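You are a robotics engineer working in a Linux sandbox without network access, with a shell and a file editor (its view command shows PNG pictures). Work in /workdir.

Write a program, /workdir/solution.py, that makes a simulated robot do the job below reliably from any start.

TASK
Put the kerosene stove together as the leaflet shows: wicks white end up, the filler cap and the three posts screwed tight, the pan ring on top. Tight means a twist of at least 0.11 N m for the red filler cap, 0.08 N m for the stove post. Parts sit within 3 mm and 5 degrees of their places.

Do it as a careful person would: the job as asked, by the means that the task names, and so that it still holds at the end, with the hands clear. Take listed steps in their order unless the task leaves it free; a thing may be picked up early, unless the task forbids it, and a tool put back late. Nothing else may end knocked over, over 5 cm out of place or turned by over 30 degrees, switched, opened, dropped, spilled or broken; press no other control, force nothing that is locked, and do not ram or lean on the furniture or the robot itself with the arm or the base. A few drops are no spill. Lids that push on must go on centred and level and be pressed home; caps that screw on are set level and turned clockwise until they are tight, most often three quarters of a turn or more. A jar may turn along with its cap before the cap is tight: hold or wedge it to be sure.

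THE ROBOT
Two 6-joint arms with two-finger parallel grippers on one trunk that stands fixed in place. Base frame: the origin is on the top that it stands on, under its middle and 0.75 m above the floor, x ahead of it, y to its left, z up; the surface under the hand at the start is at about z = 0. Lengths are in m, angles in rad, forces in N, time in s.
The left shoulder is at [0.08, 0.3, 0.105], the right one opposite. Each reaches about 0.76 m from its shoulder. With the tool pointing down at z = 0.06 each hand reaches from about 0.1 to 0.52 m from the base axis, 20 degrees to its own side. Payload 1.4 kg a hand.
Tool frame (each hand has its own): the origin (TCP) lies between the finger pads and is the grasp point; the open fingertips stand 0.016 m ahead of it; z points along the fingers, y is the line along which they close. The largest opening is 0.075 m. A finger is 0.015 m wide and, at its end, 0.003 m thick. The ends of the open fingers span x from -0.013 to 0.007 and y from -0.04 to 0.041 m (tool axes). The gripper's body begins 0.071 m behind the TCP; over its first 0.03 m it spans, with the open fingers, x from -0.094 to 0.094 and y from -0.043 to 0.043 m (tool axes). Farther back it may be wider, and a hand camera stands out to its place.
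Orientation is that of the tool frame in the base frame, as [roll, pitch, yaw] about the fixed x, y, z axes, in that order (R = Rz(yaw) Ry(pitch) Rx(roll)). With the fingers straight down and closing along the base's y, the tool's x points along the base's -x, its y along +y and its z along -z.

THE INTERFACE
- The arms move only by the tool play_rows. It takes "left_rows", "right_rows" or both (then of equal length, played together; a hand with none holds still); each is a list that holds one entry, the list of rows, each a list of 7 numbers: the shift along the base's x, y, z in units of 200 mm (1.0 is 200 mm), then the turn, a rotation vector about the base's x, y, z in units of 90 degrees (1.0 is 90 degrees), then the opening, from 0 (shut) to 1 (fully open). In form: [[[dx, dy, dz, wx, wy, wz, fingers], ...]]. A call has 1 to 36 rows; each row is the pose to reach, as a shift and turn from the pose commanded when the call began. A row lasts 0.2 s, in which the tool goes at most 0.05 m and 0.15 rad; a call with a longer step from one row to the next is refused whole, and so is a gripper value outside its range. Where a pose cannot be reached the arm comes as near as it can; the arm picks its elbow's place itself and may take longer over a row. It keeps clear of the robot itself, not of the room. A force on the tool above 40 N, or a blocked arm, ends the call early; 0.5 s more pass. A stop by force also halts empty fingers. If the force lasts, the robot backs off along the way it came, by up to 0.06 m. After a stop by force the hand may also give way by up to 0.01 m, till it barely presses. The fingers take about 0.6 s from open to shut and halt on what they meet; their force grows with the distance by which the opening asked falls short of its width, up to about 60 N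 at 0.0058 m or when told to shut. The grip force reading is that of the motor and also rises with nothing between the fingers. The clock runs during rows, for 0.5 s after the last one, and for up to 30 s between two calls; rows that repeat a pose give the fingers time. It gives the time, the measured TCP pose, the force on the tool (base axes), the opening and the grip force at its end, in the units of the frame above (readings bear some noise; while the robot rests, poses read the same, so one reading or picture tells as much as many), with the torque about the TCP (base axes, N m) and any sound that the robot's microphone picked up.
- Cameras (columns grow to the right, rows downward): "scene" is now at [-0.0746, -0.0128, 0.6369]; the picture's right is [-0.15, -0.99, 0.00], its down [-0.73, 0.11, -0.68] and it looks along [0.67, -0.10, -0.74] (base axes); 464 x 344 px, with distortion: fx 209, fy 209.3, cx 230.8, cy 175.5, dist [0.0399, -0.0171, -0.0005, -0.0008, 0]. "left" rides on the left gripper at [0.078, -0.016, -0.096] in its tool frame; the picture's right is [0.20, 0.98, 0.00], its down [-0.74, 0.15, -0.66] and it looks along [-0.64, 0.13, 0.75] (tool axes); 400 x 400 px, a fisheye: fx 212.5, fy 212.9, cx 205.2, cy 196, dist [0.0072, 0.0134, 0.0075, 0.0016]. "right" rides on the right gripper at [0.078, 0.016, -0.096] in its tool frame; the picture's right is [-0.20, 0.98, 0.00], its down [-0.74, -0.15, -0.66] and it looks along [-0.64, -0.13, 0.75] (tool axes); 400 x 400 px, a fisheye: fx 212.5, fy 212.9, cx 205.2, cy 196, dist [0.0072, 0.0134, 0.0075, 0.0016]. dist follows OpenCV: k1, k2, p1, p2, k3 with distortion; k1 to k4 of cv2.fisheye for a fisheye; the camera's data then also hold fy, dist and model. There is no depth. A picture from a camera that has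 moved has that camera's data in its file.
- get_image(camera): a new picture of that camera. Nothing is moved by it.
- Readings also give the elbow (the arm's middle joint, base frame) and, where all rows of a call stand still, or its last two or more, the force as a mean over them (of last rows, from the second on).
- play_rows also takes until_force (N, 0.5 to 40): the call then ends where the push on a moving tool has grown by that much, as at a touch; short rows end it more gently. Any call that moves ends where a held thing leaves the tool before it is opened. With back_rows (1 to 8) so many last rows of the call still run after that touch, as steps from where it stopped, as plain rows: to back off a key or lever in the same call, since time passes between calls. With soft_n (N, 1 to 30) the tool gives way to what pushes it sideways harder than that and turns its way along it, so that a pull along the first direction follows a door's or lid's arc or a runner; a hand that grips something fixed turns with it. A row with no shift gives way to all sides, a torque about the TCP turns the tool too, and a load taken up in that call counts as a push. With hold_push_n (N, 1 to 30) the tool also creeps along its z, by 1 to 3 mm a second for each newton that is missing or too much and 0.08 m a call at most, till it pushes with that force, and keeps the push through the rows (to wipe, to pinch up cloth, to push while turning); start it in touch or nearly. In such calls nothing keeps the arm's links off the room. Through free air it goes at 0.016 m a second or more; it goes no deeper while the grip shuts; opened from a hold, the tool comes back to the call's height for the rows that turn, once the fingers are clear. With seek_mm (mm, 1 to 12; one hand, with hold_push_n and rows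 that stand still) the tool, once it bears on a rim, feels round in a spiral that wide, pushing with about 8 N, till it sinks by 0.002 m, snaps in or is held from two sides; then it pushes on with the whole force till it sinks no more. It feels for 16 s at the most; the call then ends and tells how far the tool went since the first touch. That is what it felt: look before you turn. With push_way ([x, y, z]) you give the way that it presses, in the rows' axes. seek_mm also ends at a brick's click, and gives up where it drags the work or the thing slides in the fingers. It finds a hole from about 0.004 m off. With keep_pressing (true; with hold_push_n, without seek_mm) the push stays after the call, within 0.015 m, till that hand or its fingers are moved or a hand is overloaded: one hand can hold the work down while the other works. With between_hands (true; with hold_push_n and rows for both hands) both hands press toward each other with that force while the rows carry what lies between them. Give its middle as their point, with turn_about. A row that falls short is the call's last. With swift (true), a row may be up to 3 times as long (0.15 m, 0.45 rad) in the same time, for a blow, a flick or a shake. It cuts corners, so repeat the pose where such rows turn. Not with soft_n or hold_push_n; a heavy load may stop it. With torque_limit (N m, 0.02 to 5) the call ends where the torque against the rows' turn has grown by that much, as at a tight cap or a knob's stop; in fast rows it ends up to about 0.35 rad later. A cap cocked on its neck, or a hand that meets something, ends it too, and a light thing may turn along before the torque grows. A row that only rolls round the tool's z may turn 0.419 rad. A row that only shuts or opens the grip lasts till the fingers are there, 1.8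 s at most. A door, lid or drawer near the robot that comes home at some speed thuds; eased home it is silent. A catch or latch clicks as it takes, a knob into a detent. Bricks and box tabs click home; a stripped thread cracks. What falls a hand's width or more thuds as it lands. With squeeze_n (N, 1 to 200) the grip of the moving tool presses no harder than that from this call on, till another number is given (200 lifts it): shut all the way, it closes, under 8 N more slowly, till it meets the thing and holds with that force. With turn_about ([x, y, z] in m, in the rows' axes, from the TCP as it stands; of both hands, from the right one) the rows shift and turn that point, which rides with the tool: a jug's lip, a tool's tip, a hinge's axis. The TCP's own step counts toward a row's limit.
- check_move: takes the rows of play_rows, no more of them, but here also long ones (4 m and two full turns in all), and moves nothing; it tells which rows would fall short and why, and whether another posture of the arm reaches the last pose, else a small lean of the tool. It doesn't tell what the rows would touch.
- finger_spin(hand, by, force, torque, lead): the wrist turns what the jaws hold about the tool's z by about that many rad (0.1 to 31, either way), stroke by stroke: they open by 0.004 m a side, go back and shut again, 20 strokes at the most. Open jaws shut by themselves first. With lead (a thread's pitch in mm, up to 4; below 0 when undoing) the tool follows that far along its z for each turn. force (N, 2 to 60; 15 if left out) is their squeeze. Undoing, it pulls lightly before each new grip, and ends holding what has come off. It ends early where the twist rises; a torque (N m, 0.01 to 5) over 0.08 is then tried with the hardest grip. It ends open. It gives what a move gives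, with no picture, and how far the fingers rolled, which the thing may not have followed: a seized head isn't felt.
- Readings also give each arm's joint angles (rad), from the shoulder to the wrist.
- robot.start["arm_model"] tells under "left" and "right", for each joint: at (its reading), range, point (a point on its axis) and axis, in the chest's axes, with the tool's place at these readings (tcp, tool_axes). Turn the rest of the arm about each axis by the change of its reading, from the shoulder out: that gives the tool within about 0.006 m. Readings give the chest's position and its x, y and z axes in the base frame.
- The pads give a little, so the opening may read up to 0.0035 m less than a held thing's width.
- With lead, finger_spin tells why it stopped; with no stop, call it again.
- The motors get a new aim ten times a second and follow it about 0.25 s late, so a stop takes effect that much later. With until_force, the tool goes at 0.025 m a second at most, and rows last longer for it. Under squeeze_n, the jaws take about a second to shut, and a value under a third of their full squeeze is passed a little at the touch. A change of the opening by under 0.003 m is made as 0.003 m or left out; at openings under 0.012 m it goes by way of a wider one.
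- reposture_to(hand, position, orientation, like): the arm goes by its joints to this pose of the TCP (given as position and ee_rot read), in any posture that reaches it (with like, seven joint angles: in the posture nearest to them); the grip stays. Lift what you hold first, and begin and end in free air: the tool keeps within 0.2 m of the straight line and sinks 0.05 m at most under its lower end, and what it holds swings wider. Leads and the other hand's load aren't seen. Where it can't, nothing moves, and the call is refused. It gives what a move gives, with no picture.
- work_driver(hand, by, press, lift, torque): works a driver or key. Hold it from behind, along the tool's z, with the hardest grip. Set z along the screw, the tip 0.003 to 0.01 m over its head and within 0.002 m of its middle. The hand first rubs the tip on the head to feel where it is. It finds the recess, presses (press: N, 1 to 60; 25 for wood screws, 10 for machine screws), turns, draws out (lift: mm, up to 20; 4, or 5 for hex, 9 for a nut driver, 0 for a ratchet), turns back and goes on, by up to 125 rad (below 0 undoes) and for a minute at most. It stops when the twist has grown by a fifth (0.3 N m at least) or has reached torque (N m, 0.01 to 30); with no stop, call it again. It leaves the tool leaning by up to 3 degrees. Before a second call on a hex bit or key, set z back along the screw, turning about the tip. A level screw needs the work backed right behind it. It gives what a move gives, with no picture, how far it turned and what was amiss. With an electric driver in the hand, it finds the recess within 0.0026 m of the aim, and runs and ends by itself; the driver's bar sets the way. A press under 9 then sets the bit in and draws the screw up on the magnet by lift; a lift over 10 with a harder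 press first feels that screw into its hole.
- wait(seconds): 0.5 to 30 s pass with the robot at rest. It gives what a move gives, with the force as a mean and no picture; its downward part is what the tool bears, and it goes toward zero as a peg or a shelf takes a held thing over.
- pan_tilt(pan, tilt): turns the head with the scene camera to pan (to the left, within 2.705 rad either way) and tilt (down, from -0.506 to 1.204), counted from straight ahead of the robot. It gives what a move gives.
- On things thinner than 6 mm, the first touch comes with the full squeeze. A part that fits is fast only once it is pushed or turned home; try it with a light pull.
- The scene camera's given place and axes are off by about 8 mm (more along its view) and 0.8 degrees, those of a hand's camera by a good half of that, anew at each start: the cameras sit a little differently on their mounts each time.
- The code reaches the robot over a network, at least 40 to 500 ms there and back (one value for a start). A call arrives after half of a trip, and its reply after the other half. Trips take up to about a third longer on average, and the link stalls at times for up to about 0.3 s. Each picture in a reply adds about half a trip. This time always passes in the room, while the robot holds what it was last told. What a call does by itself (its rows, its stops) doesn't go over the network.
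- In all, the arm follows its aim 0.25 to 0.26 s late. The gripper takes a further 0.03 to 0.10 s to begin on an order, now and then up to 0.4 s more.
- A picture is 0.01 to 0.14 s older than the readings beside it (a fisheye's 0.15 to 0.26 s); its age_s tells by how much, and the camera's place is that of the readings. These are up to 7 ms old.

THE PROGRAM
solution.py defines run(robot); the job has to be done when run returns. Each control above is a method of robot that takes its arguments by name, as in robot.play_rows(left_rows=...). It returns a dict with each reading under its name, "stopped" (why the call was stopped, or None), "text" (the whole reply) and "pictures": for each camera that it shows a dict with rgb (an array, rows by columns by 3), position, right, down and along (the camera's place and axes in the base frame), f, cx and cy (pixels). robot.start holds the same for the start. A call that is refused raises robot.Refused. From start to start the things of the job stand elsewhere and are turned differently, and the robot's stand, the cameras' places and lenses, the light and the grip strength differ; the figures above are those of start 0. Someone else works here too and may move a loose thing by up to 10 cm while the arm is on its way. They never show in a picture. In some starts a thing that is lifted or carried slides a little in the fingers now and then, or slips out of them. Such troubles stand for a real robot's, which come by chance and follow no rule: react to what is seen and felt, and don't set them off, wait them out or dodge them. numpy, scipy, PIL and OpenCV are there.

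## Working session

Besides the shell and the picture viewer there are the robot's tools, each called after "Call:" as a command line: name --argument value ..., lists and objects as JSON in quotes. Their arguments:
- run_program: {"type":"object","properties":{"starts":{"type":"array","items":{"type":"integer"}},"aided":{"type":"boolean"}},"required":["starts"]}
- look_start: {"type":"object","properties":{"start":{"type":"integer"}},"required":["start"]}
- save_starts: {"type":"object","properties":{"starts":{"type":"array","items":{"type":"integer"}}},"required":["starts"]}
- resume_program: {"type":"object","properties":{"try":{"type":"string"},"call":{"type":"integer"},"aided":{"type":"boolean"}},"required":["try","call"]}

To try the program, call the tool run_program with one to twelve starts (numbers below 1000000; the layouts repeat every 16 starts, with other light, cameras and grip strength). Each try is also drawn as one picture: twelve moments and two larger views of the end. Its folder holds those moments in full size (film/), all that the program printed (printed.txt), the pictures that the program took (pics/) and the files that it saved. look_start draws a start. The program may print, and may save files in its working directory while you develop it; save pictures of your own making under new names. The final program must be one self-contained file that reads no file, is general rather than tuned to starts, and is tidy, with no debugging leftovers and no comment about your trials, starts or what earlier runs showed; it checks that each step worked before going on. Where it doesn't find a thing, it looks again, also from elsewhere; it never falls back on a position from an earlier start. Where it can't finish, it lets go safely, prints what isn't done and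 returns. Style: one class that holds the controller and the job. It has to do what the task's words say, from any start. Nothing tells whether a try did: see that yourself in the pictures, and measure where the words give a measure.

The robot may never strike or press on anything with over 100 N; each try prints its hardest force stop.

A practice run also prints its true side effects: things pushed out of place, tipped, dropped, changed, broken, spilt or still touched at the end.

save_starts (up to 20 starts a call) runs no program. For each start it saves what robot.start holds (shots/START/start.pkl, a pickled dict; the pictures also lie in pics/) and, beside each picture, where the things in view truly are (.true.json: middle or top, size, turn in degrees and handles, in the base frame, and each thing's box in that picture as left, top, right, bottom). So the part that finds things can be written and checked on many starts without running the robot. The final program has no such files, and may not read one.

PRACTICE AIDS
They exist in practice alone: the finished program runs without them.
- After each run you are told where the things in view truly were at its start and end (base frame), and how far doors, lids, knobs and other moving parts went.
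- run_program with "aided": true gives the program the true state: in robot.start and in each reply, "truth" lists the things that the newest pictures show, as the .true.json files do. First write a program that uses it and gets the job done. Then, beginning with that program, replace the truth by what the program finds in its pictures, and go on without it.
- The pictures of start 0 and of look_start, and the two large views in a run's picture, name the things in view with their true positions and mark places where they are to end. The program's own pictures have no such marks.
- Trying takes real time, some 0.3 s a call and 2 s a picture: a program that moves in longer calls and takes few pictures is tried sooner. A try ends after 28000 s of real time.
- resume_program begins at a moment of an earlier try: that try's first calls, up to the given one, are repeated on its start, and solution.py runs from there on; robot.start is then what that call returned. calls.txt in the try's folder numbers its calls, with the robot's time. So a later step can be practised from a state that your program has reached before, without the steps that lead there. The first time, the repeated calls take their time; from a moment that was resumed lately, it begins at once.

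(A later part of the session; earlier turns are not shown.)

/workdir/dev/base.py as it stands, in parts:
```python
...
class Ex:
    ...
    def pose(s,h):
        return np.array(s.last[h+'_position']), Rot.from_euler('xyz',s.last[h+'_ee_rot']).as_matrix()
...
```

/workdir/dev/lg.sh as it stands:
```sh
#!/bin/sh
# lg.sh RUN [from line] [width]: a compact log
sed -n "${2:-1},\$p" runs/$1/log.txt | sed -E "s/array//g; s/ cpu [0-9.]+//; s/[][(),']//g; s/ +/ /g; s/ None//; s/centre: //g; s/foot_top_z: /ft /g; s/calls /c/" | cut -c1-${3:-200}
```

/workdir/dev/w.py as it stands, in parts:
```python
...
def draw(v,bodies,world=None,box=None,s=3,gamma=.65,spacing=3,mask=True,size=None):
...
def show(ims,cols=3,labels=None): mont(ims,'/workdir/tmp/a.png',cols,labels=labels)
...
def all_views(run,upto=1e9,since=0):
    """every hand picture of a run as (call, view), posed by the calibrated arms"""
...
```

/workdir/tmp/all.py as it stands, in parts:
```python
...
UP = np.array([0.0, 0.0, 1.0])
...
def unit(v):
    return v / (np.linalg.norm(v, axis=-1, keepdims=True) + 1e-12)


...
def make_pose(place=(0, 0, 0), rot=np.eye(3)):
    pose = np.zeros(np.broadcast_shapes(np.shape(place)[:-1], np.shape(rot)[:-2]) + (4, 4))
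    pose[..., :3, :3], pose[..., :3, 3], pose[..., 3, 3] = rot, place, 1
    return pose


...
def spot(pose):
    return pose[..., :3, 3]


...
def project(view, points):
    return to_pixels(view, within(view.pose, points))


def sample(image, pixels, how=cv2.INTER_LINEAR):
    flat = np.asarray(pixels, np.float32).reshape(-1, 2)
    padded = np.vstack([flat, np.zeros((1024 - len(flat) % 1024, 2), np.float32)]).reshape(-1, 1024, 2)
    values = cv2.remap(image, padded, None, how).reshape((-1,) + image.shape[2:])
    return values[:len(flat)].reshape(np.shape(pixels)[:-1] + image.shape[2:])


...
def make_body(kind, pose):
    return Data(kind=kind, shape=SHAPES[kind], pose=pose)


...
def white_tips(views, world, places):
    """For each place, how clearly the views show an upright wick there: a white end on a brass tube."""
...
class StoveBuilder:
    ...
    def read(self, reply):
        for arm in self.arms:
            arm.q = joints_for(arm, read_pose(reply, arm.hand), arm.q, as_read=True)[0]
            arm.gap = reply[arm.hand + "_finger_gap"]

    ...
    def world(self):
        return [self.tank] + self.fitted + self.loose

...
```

```bash
cd /workdir && dev/lg.sh 011_start5 15 200 | grep -v travel | sed -E 's/ F [^M]*M/ M/'
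```

```text
26 checkpoint learnt
26 === PICK cap left score -1.91 pitch 32 az 20 0 sweep 60 45. 185. 0. 0. 0. 0. t 53.4
29 glide c1 left True -2. 1. -2. 0.2 0.8 -0. 
30 settle c1 1.7 -0.9 0.8 -0.3 -0.1 -0. 
31 set_fingers c1 left gap 0.0291 33.3
32 glide c1 left True -0.8 1.4 -3.3 0.2 0.4 0.2
32 picked True 45.7 184. -0.2 0. -0. 20. 57 59 gap 0.0291
37 glide c1 left True 0.6 -0.1 1.4 -0.1 -0.1 0.2
39 find_held c2 47 54 33 37 14 17 at -96.4 1.1 84.1 0. -0.1 0.3 sd 0.4 0.2 0.2 pinch 2.4 -0. 13.2 TRUE -97. 1. 84 tilt 0 
41 settle c2 -0.3 0.3 0.9 1.3 0.6 1.2
43 glide c1 left True -0. -0.3 3.8 -0.1 -0.2 -0.8
45 find_held c2 51 54 37 38 14 16 at -96.6 -1. 66.4 -0.1 0. -0.2 sd 0.3 0.2 0.2 pinch 2.6 -0.1 13.3 TRUE -97. 0. 66 tilt 0 
45 put c13 True t 88.5
45 checkpoint on
47 turned 0 0.15 15 1.2 True lag -1. -1. 1. 2. -9. -5. M -0.04 -0.03 0.07 gap 0.0291 grip 18.6 part 1.5 -0.2 66.3 0.1 -0.4 -29.6 t 99.9
48 TRUE -97. 0. 66 tilt 0 yaw -50.0 tank 0.32 0. -90.0
49 back lag 5. 1. -2. -0. -2. 0. M 0.02 0.03 0.01 gap 0.0381 grip 0.0 part 1.6 1.3 66. 0. -0.1 30.3 t 103.6
50 turned 1 0.15 15 1.2 True lag -0. -6. 1. 13. -14. -7. M -0.14 0.01 0.0 gap 0.0288 grip 13.0 part 3.2 -2.2 65.4 -0.2 -0.8 -29.3 t 111.2
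51 TRUE -97. 0. 66 tilt 0 yaw -107.0 tank 0.32 0. -90.0
52 back lag 4. 3. -4. 5. 3. 4. M 0.01 0.01 -0.03 gap 0.0387 grip 0.0 part 0.6 0.5 65.2 -0.1 0.2 30. t 115.0
53 turned 2 0.15 15 1.2 True lag 1. -5. 1. 9. -9. -4. M -0.08 -0.01 -0.01 gap 0.0291 grip 12.3 part 2.4 -1.4 64.8 -0.1 -0.5 -29.5 t 123.2
54 TRUE -97. 0. 66 tilt 0 yaw -167.0 tank 0.32 0. -90.0
55 back lag 4. 5. -11. 7. 5. 4. M -0.05 0.03 -0.01 gap 0.0391 grip 0.1 part -0. 1.6 63.8 0. 0.3 30.1 t 127.0
56 turned 3 0.15 15 1.2 True lag 1. -5. -2. 10. -10. -1. M -0.01 -0.02 0.04 gap 0.0291 grip 12.8 part 2.5 -0.8 63.8 0.1 -0.5 -29.7 t 134.6
57 TRUE -97. 0. 65 tilt 0 yaw 135.0 tank 0.32 0. -90.0
59 turned 4 0.15 15 1.2 True lag 2. -1. -2. 14. -9. -2. M -0.1 0.01 0.0 gap 0.0285 grip 13.5 part 3. -1.8 65.1 -0.3 -0.8 -29.6 t 146.4
60 TRUE -97. 1. 65 tilt 0 yaw 76.0 tank 0.32 0. -90.0
62 turned 5 0.15 15 1.2 True lag 2. -5. -2. 16. -8. -0. M -0.08 -0.01 0.0 gap 0.0288 grip 12.7 part 3.2 -1.9 63.7 -0.2 -0.7 -29.7 t 157.8
63 TRUE -97. 1. 65 tilt 0 yaw 15.0 tank 0.32 0. -90.0
65 turned 6 0.15 15 1.2 True lag 2. -2. -1. 10. -6. -1. M -0.08 -0.01 -0.01 gap 0.0291 grip 12.6 part 2.4 -1.2 63.8 -0.2 -0.5 -29.7 t 169.5
66 TRUE -97. 1. 64 tilt 0 yaw -44.0 tank 0.319 0. -90.0
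68 turned 7 0.15 15 1.2 True lag 2. -4. 0. 10. -7. -2. M -0.08 0.05 0.04 gap 0.0285 grip 13.4 part 2.7 -1.5 63.4 -0.2 -0.5 -29.6 t 180.9
69 TRUE -97. 1. 64 tilt 0 yaw -102.0 tank 0.319 0. -90.0
71 turned 8 0.15 15 1.2 True lag 2. -4. 1. 8. -11. -5. M -0.22 0.02 0.01 gap 0.0291 grip 13.9 part 3. -0.9 63.3 -0.1 -0.6 -29.4 t 192.3
72 TRUE -97. 1. 64 tilt 0 yaw -161.0 tank 0.319 0. -90.0
74 turned 9 0.15 15 1.2 True lag 3. 2. -4. 13. -8. -2. M -0.11 0.01 0.05 gap 0.0291 grip 13.6 part 2.8 -1. 63.6 -0.3 -0.7 -29.6 t 203.6
75 TRUE -97. 1. 63 tilt 0 yaw 140.0 tank 0.319 0. -90.0
77 turned 10 0.15 15 1.2 True lag 2. -3. -0. 12. -8. -2. M -0.02 0.02 0.03 gap 0.0288 grip 13.1 part 3.1 -1.6 63. -0.2 -0.6 -29.6 t 214.6
78 TRUE -97. 1. 63 tilt 0 yaw 81.0 tank 0.319 0. -90.0
80 turned 11 0.15 15 1.2 True lag 0. -3. -5. 18. -14. -1. M -0.05 -0.01 0.03 gap 0.0295 grip 14.0 part 3.4 -1.4 61.5 -0. -0.9 -29.6 t 225.9
81 TRUE -97. 1. 63 tilt 0 yaw 21.0 tank 0.319 0. -90.0
83 turned 12 0.15 15 1.2 True lag 1. -1. -6. 20. -15. -4. M -0.08 0.03 0.05 gap 0.0291 grip 9.2 part 3.7 -1.5 61.7 -0.2 -1. -29.4 t 238.3
84 TRUE -97. 1. 62 tilt 0 yaw -36.0 tank 0.319 0. -90.0
86 turned 13 0.15 15 1.2 True lag 2. -6. -0. 10. -9. -2. M -0.1 -0.02 0.04 gap 0.0291 grip 14.1 part 2.9 -1.2 60.8 0. -0.5 -29.6 t 250.1
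87 TRUE -97. 1. 62 tilt 0 yaw -96.0 tank 0.319 0. -90.0
89 turned 14 0.15 15 1.2 True lag 4. -3. -4. 17. -9. -5. M -0.12 0.05 0.04 gap 0.0295 grip 15.5 part 3.7 -1.4 60.6 -0.3 -0.6 -29.3 t 262.3
90 TRUE -97. 1. 62 tilt 0 yaw -154.0 tank 0.319 0. -90.0
92 turned 15 0.15 15 1.2 True lag -0. 0. -6. 14. -11. -8. M -0.09 -0.03 0.04 gap 0.0288 grip 13.4 part 2.1 -0.9 60.5 -0.2 -0.7 -29.4 t 273.6
93 TRUE -97. 1. 61 tilt 0 yaw 148.0 tank 0.319 0. -90.0
95 turned 16 0.15 15 1.2 True lag 1. -7. 3. 9. -10. -5. M -0.14 0.02 0.02 gap 0.0295 grip 13.6 part 2.9 -1.7 60.3 -0. -0.5 -29.4 t 284.3
96 TRUE -97. 1. 61 tilt 0 yaw 88.0 tank 0.319 0. -90.0
98 turned 17 0.15 15 1.2 True lag -1. -2. -5. 17. -15. -10. M -0.15 0.04 0.02 gap 0.0295 grip 14.8 part 2.9 -1.9 60. -0.3 -0.9 -29.2 t 294.9
99 TRUE -97. 1. 61 tilt 0 yaw 30.0 tank 0.319 0. -90.0
101 !! play_rows {stopped: stopped in row 13 left hand: the torque grew by the amount asked; the commanded pose is now the measured one stopped in row 13 left hand: the torque grew by the amount asked
101 turned 18 0.15 15 1.2 False lag -0. 2. -1. 5. 0. 2. M 0.01 0.02 -0.04 gap 0.0288 grip 13.2 part 3.9 -0.9 59.8 -0.4 -0.9 -14.1 t 304.8
102 TRUE -97. 1. 60 tilt 0 yaw -12.0 tank 0.319 0. -90.0
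104 !! play_rows {stopped: stopped in row 5 left hand: the torque grew by the amount asked; the commanded pose is now the measured one stopped in row 5 left hand: the torque grew by the amount asked; 
104 turned 19 0.15 15 1.2 False lag -0. 2. -1. 5. 0. 2. M 0.01 0.08 -0.15 gap 0.0288 grip 11.2 part 3.7 2.2 60. -0.7 -0.7 28.1 t 310.6
105 TRUE -97. 1. 60 tilt 0 yaw -12.0 tank 0.319 0. -90.0
107 !! play_rows {stopped: stopped in row 6 left hand: the torque grew by the amount asked; the commanded pose is now the measured one stopped in row 6 left hand: the torque grew by the amount asked; 
107 turned 20 0.15 15 1.2 False lag -0. 2. -1. 5. 0. 2. M 0.04 0.03 -0.15 gap 0.0288 grip 10.7 part 2.7 1.4 60.5 -0.3 -0.2 23.6 t 316.2
108 TRUE -97. 1. 60 tilt 0 yaw -14.0 tank 0.319 0. -90.0
110 !! play_rows {stopped: stopped in row 7 left hand: the torque grew by the amount asked; the commanded pose is now the measured one stopped in row 7 left hand: the torque grew by the amount asked; 
110 turned 21 0.2 15 0.4 False lag -0. 2. -1. 5. 0. 2. M 0.17 0.1 0.04 gap 0.0288 grip 12.9 part 2. 1.2 59. -0.2 -0.2 27.3 t 322.7
111 TRUE -97. 1. 60 tilt 0 yaw -14.0 tank 0.319 0. -90.0
114 turned 22 0.3 15 0.4 True lag -2. -6. 7. -4. -17. -26. M -0.01 -0.01 0.16 gap 0.0291 grip 13.1 part 1.9 -0.8 59.6 -0.1 -0.4 -28.4 t 341.1
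115 TRUE -97. 1. 60 tilt 0 yaw -19.0 tank 0.319 0. -90.0
118 turned 23 0.5 15 0.4 True lag 0. -0. -2. 5. -13. -21. M 0.18 -0.08 0.16 gap 0.0291 grip 14.1 part 1.9 -0.3 59. -0.3 -0.5 -28.7 t 359.9
119 TRUE -97. 1. 60 tilt 0 yaw -19.0 tank 0.319 0. -90.0
121 !! play_rows {stopped: stopped in row 10 left hand: the torque grew by the amount asked; the commanded pose is now the measured one stopped in row 10 left hand: the torque grew by the amount asked
121 turned 24 0.3 30 0.4 False lag -0. 2. -1. 5. 0. 2. M 0.05 -0.04 0.1 gap 0.0285 grip 27.0 part 5. 1.6 58.8 -0.7 -0.8 21.6 t 368.4
122 TRUE -97. 1. 60 tilt 0 yaw -19.0 tank 0.319 0. -90.0
124 !! play_rows {stopped: stopped in row 15 left hand: the torque grew by the amount asked; the commanded pose is now the measured one stopped in row 15 left hand: the torque grew by the amount asked
124 turned 25 0.5 30 0.4 False lag -0. 2. -1. 5. 0. 2. M 0.17 0.08 0.05 gap 0.0288 grip 28.4 part 4.3 0.6 59.2 -0.9 -0.8 16.2 t 377.4
125 TRUE -97. 1. 60 tilt 0 yaw -19.0 tank 0.319 0. -90.0
128 turned 26 0.8 30 0.4 True lag -3. -5. 3. 2. -23. -37. M 0.0 0.04 0.2 gap 0.0288 grip 28.3 part 2.4 -1.4 59.3 -0.4 -0.7 -27.8 t 394.9
129 TRUE -97. 1. 60 tilt 0 yaw -19.0 tank 0.319 0. -90.0
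131 !! play_rows {stopped: stopped in row 7 left hand: the torque grew by the amount asked; the commanded pose is now the measured one stopped in row 7 left hand: the torque grew by the amount asked; 
131 turned 27 0.5 60 0.4 False lag -0. 2. -1. 5. 0. 2. M 0.21 0.21 0.02 gap 0.0285 grip 58.1 part 0.8 0.9 59.1 -0.4 -0. 28.7 t 400.6
132 TRUE -97. 1. 60 tilt 0 yaw -19.0 tank 0.319 0. -90.0
134 !! play_rows {stopped: stopped in row 10 left hand: the torque grew by the amount asked; the commanded pose is now the measured one stopped in row 10 left hand: the torque grew by the amount asked
134 turned 28 0.8 60 0.4 False lag -0. 2. -1. 5. 0. 2. M 0.14 0.09 -0.07 gap 0.0285 grip 57.8 part -0.4 -0.2 59. -0.7 0.4 24.5 t 406.5
135 TRUE -97. 1. 60 tilt 0 yaw -19.0 tank 0.319 0. -90.0
138 turned 29 1.5 60 0.4 True lag -2. -5. 6. -7. -21. -55. M 0.02 0.07 0.34 gap 0.0285 grip 58.0 part 1.6 -1. 59.6 -0.8 -0.3 -26.9 t 420.3
139 TRUE -97. 1. 60 tilt 0 yaw -19.0 tank 0.319 0. -90.0
140 set_fingers c1 left gap 0.0384 0.0
141 glide c1 left True -0.5 0.1 -4.8 0.7 0.3 0.1
143 seated c2 True cert 0.74 0.6 -0.6 1.3 0.2 -0.4 -0. TRUE -97. 1. 60 tilt 0 yaw -19.0 tank 0.319 0. -90.0 
143 checkpoint cap
```

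```bash
cd /workdir && dev/lg.sh 011_start6 15 200 | grep -v travel | sed -E 's/ F [^M]*M/ M/; s/\{stopped: stopped in (row [0-9]+).*/\1/'
```

```text
26 checkpoint learnt
26 === PICK post right score 1.67 pitch 50 az 60 60 sweep 120 167. -80. 0. 0. -0. -0. t 58.1
29 glide c1 right True 1.4 -0.8 -3.4 0.2 0.3 0.1
29 settle c0 1.3 -0.8 -1.4 0.2 0.3 0.1
30 set_fingers c1 right gap 0.0143 32.6
31 glide c1 right True -2.3 -1. -8.5 -0.4 1.3 0. 
31 picked True 165.3 -79.3 -2.2 0.1 0. 58.9 193 207 gap 0.0143
36 glide c1 right True 0.4 -0. -2.9 -0.5 0.5 -0. 
38 find_held c2 282 309 163 186 119 123 at -44. 78. 86.2 0.2 0.9 60. sd 0.1 0.1 0.3 pinch -2. 0.5 120.7 TRUE -43. 79. 86 tilt 1 
39 settle c1 -0.1 0.4 -0.2 -1.2 1.9 -0.2
41 glide c1 right True 2.3 3.4 2.4 0.8 -0.3 -0.2
43 find_held c2 285 314 170 186 115 128 at -44.6 78.8 67.8 0.1 0.1 60.5 sd 0.1 0.1 0.3 pinch -2.3 0.7 121.8 TRUE -43. 78. 69 tilt 0 
43 put c12 True t 96.1
43 checkpoint on
45 turned 0 0.15 15 1.2 True lag 2. 8. -12. 14. 9. 10. M 0.0 -0.05 0.01 gap 0.0145 grip 18.2 part -0.9 0.7 68.5 0.1 0.4 -59.6 t 107.8
46 TRUE -43. 78. 69 tilt 0 yaw -150.0 tank 0.32 0.002 -91.0
47 back lag -6. 10. -15. 14. -6. -5. M -0.01 -0.03 -0.03 gap 0.0273 grip 0.2 part -1.3 0.7 68.4 -0.2 -0.3 60.1 t 113.2
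48 turned 1 0.15 15 1.2 True lag 2. 6. -8. 10. -1. 1. M 0.0 -0.02 0.0 gap 0.0145 grip 11.7 part 1.4 0.6 69.2 0.4 0. -60.1 t 125.3
49 TRUE -44. 78. 68 tilt 0 yaw 89.0 tank 0.32 0.002 -91.0
50 back lag -7. 7. -12. 10. -10. -4. M 0.01 0.0 -0.04 gap 0.0275 grip 0.1 part -0.9 -0. 67.1 -0.5 -0.3 60.1 t 130.3
51 turned 2 0.15 15 1.2 True lag 4. 11. -15. 17. 8. 11. M 0.02 -0.01 0.02 gap 0.0145 grip 11.2 part 0.2 0.4 68.1 0.2 0.4 -59.7 t 142.7
52 TRUE -44. 78. 68 tilt 0 yaw -30.0 tank 0.32 0.002 -91.0
53 back lag -6. 6. -10. 9. -6. -2. M 0.0 0.0 -0.03 gap 0.0275 grip 0.1 part -0.9 0.7 67.4 -0.2 -0.3 60.2 t 148.0
54 turned 3 0.15 15 1.2 True lag 3. 10. -14. 17. 5. 8. M 0.06 -0.06 0.04 gap 0.0145 grip 10.5 part 0.5 0.9 68.1 0.4 0.2 -59.8 t 161.0
55 TRUE -44. 78. 68 tilt 0 yaw -151.0 tank 0.32 0.002 -91.0
57 turned 4 0.15 15 1.2 True lag 1. 11. -14. 15. 5. 7. M -0.05 0.05 -0.04 gap 0.0145 grip 10.8 part -0.4 0.8 67.7 0.3 0.3 -59.7 t 178.4
58 TRUE -45. 78. 67 tilt 0 yaw 90.0 tank 0.32 0.002 -91.0
60 turned 5 0.15 15 1.2 True lag 1. 6. -6. 4. 5. 1. M -0.05 0.0 -0.01 gap 0.0145 grip 16.6 part -0.9 0.2 67. 0.1 0.3 -59.9 t 196.1
61 TRUE -45. 78. 67 tilt 0 yaw -31.0 tank 0.32 0.002 -91.0
63 turned 6 0.15 15 1.2 True lag 1. 2. -2. 0. 4. -4. M 0.0 0.04 -0.02 gap 0.0147 grip 10.8 part -0.6 0.5 66.2 0.2 0.3 -60.2 t 214.0
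64 TRUE -45. 78. 66 tilt 0 yaw -151.0 tank 0.32 0.002 -91.0
66 turned 7 0.15 15 1.2 True lag 1. 4. -0. 1. 8. 6. M -0.08 -0.03 0.01 gap 0.0145 grip 16.4 part -1.3 -0. 66.7 -0.1 0.3 -59.7 t 232.2
67 TRUE -45. 78. 66 tilt 0 yaw 90.0 tank 0.32 0.002 -91.0
69 turned 8 0.15 15 1.2 True lag 1. 1. 4. -3. 5. -0. M 0.0 0.0 0.01 gap 0.0145 grip 12.0 part -0.6 0.1 66.4 0.1 0.3 -60. t 249.3
70 TRUE -44. 78. 66 tilt 0 yaw -31.0 tank 0.319 0.002 -90.0
72 turned 9 0.15 15 1.2 True lag 0. 9. -8. 7. 9. 7. M -0.01 -0.03 0.04 gap 0.0145 grip 11.0 part -1.9 0.2 66. 0.1 0.4 -59.6 t 266.4
73 TRUE -44. 78. 65 tilt 0 yaw -150.0 tank 0.319 0.002 -90.0
75 turned 10 0.15 15 1.2 True lag -0. 5. -3. 2. 5. 3. M -0.06 0.02 -0.01 gap 0.0145 grip 11.4 part -1.4 0.1 65.4 0. 0.3 -59.8 t 283.8
76 TRUE -44. 78. 65 tilt 0 yaw 90.0 tank 0.319 0.002 -90.0
78 turned 11 0.15 15 1.2 True lag 2. 8. -6. 8. 9. 9. M -0.04 0.04 0.06 gap 0.0145 grip 17.1 part -1. 0.3 65.3 0.1 0.4 -59.6 t 300.5
79 TRUE -44. 78. 64 tilt 0 yaw -31.0 tank 0.319 0.002 -90.0
81 !! play_rows row 18
81 turned 12 0.15 15 1.2 False lag -3. 2. 3. 6. -3. -1. M 0.06 0.1 -0.06 gap 0.0151 grip 15.1 part 0.7 -0.4 64.6 -0.1 -0.1 -6. t 313.5
82 TRUE -44. 78. 64 tilt 0 yaw -90.0 tank 0.319 0.002 -90.0
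84 !! play_rows row 6
84 turned 13 0.15 15 1.2 False lag -3. 2. 3. 6. -3. -1. M -0.07 0.07 -0.04 gap 0.0151 grip 12.1 part -0.9 4.3 64.1 0.3 -0.6 54.6 t 320.9
85 TRUE -44. 78. 64 tilt 0 yaw -90.0 tank 0.319 0.002 -90.0
87 !! play_rows row 5
87 turned 14 0.15 15 1.2 False lag -3. 2. 3. 6. -3. -1. M -0.04 0.13 -0.04 gap 0.0147 grip 14.1 part -3.2 5.8 65. 0.8 -0.5 58.2 t 327.2
88 TRUE -45. 78. 64 tilt 0 yaw -90.0 tank 0.319 0.002 -90.0
92 turned 15 0.2 15 0.4 True lag 2. 23. -27. 29. 12. 28. M 0.03 0.06 0.05 gap 0.0145 grip 13.0 part -1. -0. 65.5 0.2 0.3 -58.9 t 359.9
93 TRUE -45. 78. 64 tilt 0 yaw -90.0 tank 0.319 0.002 -90.0
97 turned 16 0.3 15 0.4 True lag 3. 15. -15. 20. 12. 24. M -0.06 0.03 0.01 gap 0.0145 grip 14.1 part -0.7 -0. 64.8 -0. 0.3 -59.1 t 388.4
98 TRUE -45. 78. 64 tilt 0 yaw -90.0 tank 0.319 0.002 -90.0
102 turned 17 0.5 15 0.4 True lag 2. 23. -28. 31. 15. 31. M -0.02 0.0 0.05 gap 0.0145 grip 14.4 part -1.8 0.2 64.8 0. 0.4 -58.7 t 415.5
103 TRUE -45. 78. 64 tilt 0 yaw -90.0 tank 0.319 0.002 -90.0
105 !! play_rows row 7
105 turned 18 0.3 30 0.4 False lag -3. 2. 3. 6. -3. -1. M -0.14 0.08 0.27 gap 0.0145 grip 32.2 part -2.4 3.2 64.3 0.1 -0.4 58.4 t 423.6
106 TRUE -45. 78. 64 tilt 0 yaw -90.0 tank 0.319 0.002 -90.0
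110 turned 19 0.5 30 0.4 True lag -1. 14. -15. 14. 12. 17. M -0.05 0.04 0.09 gap 0.0143 grip 28.2 part -3. 0.2 64.5 -0.1 0.5 -59.1 t 448.7
111 TRUE -45. 78. 64 tilt 0 yaw -90.0 tank 0.319 0.002 -90.0
115 turned 20 0.8 30 0.4 True lag -1. 12. -10. 9. 12. 14. M 0.04 0.05 0.15 gap 0.0143 grip 27.4 part -3.2 0.3 64.5 -0.1 0.5 -59.2 t 473.7
116 TRUE -45. 78. 64 tilt 0 yaw -90.0 tank 0.319 0.002 -90.0
118 !! play_rows row 6
118 turned 21 0.5 60 0.4 False lag -3. 2. 3. 6. -3. -1. M -0.36 0.4 0.4 gap 0.0141 grip 58.1 part -1.1 1.7 64.6 0.1 -0.7 59.1 t 480.9
119 TRUE -44. 78. 64 tilt 0 yaw -90.0 tank 0.318 0.002 -90.0
123 turned 22 0.8 60 0.4 True lag -1. 18. -11. 7. 31. 24. M 0.07 0.02 0.17 gap 0.0139 grip 58.0 part -8. 0. 65. -0.6 1.3 -58.4 t 506.9
124 TRUE -44. 78. 64 tilt 0 yaw -90.0 tank 0.318 0.002 -90.0
128 turned 23 1.5 60 0.4 True lag -1. 21. -15. 13. 32. 31. M 0.02 0.07 0.14 gap 0.0139 grip 57.8 part -8. 0.2 65.1 -0.6 1.3 -58.2 t 530.6
129 TRUE -44. 79. 64 tilt 0 yaw -90.0 tank 0.318 0.002 -91.0
130 set_fingers c1 right gap 0.0277 0.0
131 glide c1 right True -0.3 0.2 2.8 0.8 -0.2 0.1
133 seated c2 True cert 0.55 0.3 -0.2 -1.6 0.1 0. -0.8 TRUE -44. 78. 64 tilt 0 yaw -90.0 tank 0.318 0.002 -91.0 
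133 checkpoint post
```

```bash
cd /workdir && cat > /tmp/c.py <<'E'
exec(open('/workdir/dev/w.py').read())
b,st,V=all_views('011_start2',since=27)
ims=[]
for n,v in V:
    if n in (28,56):
        for y in (.296,.254):
            w=make_body('wick',b.tank.pose@make_pose([-.06,y,.027])); 
            print(n,y,white_tips([v],[],spot(w.pose)[None]), white_tips([v],[x for x in b.world() if x.kind!='wick'],spot(w.pose)[None]))
            colour=np.log(v.smooth+15); p=spot(w.pose); side=.0085*unit(np.cross(p-spot(v.pose),UP))
            print([sample(v.smooth,project(v,(p+z*UP+s*side)[None]))[0].round() for z,s in ((0.058, 0), (0.044, 0), (0.058, -1), (0.058, 1))])
        ims.append(draw(v,[x for x in b.loose if x.kind=='wick'],b.world(),box=(100,60,300,260),size=500,gamma=1))
show(ims,2)
E
python3 /tmp/c.py
```

```text
28 0.296 [0.8929] [0.8929]
[array([135., 121., 103.], dtype=float32), array([66., 32.,  2.], dtype=float32), array([69., 48., 27.], dtype=float32), array([79., 57., 33.], dtype=float32)]
28 0.254 [0.8929] [0.8929]
[array([209., 196., 173.], dtype=float32), array([83., 42.,  3.], dtype=float32), array([140., 108.,  78.], dtype=float32), array([172., 134.,  93.], dtype=float32)]
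56 0.296 [0.] [0.]
[array([74., 51., 30.], dtype=float32), array([57., 39., 19.], dtype=float32), array([75., 52., 28.], dtype=float32), array([78., 56., 34.], dtype=float32)]
56 0.254 [0.1742] [0.1742]
[array([121., 103.,  82.], dtype=float32), array([68., 32.,  1.], dtype=float32), array([89., 65., 41.], dtype=float32), array([137., 104.,  76.], dtype=float32)]
```

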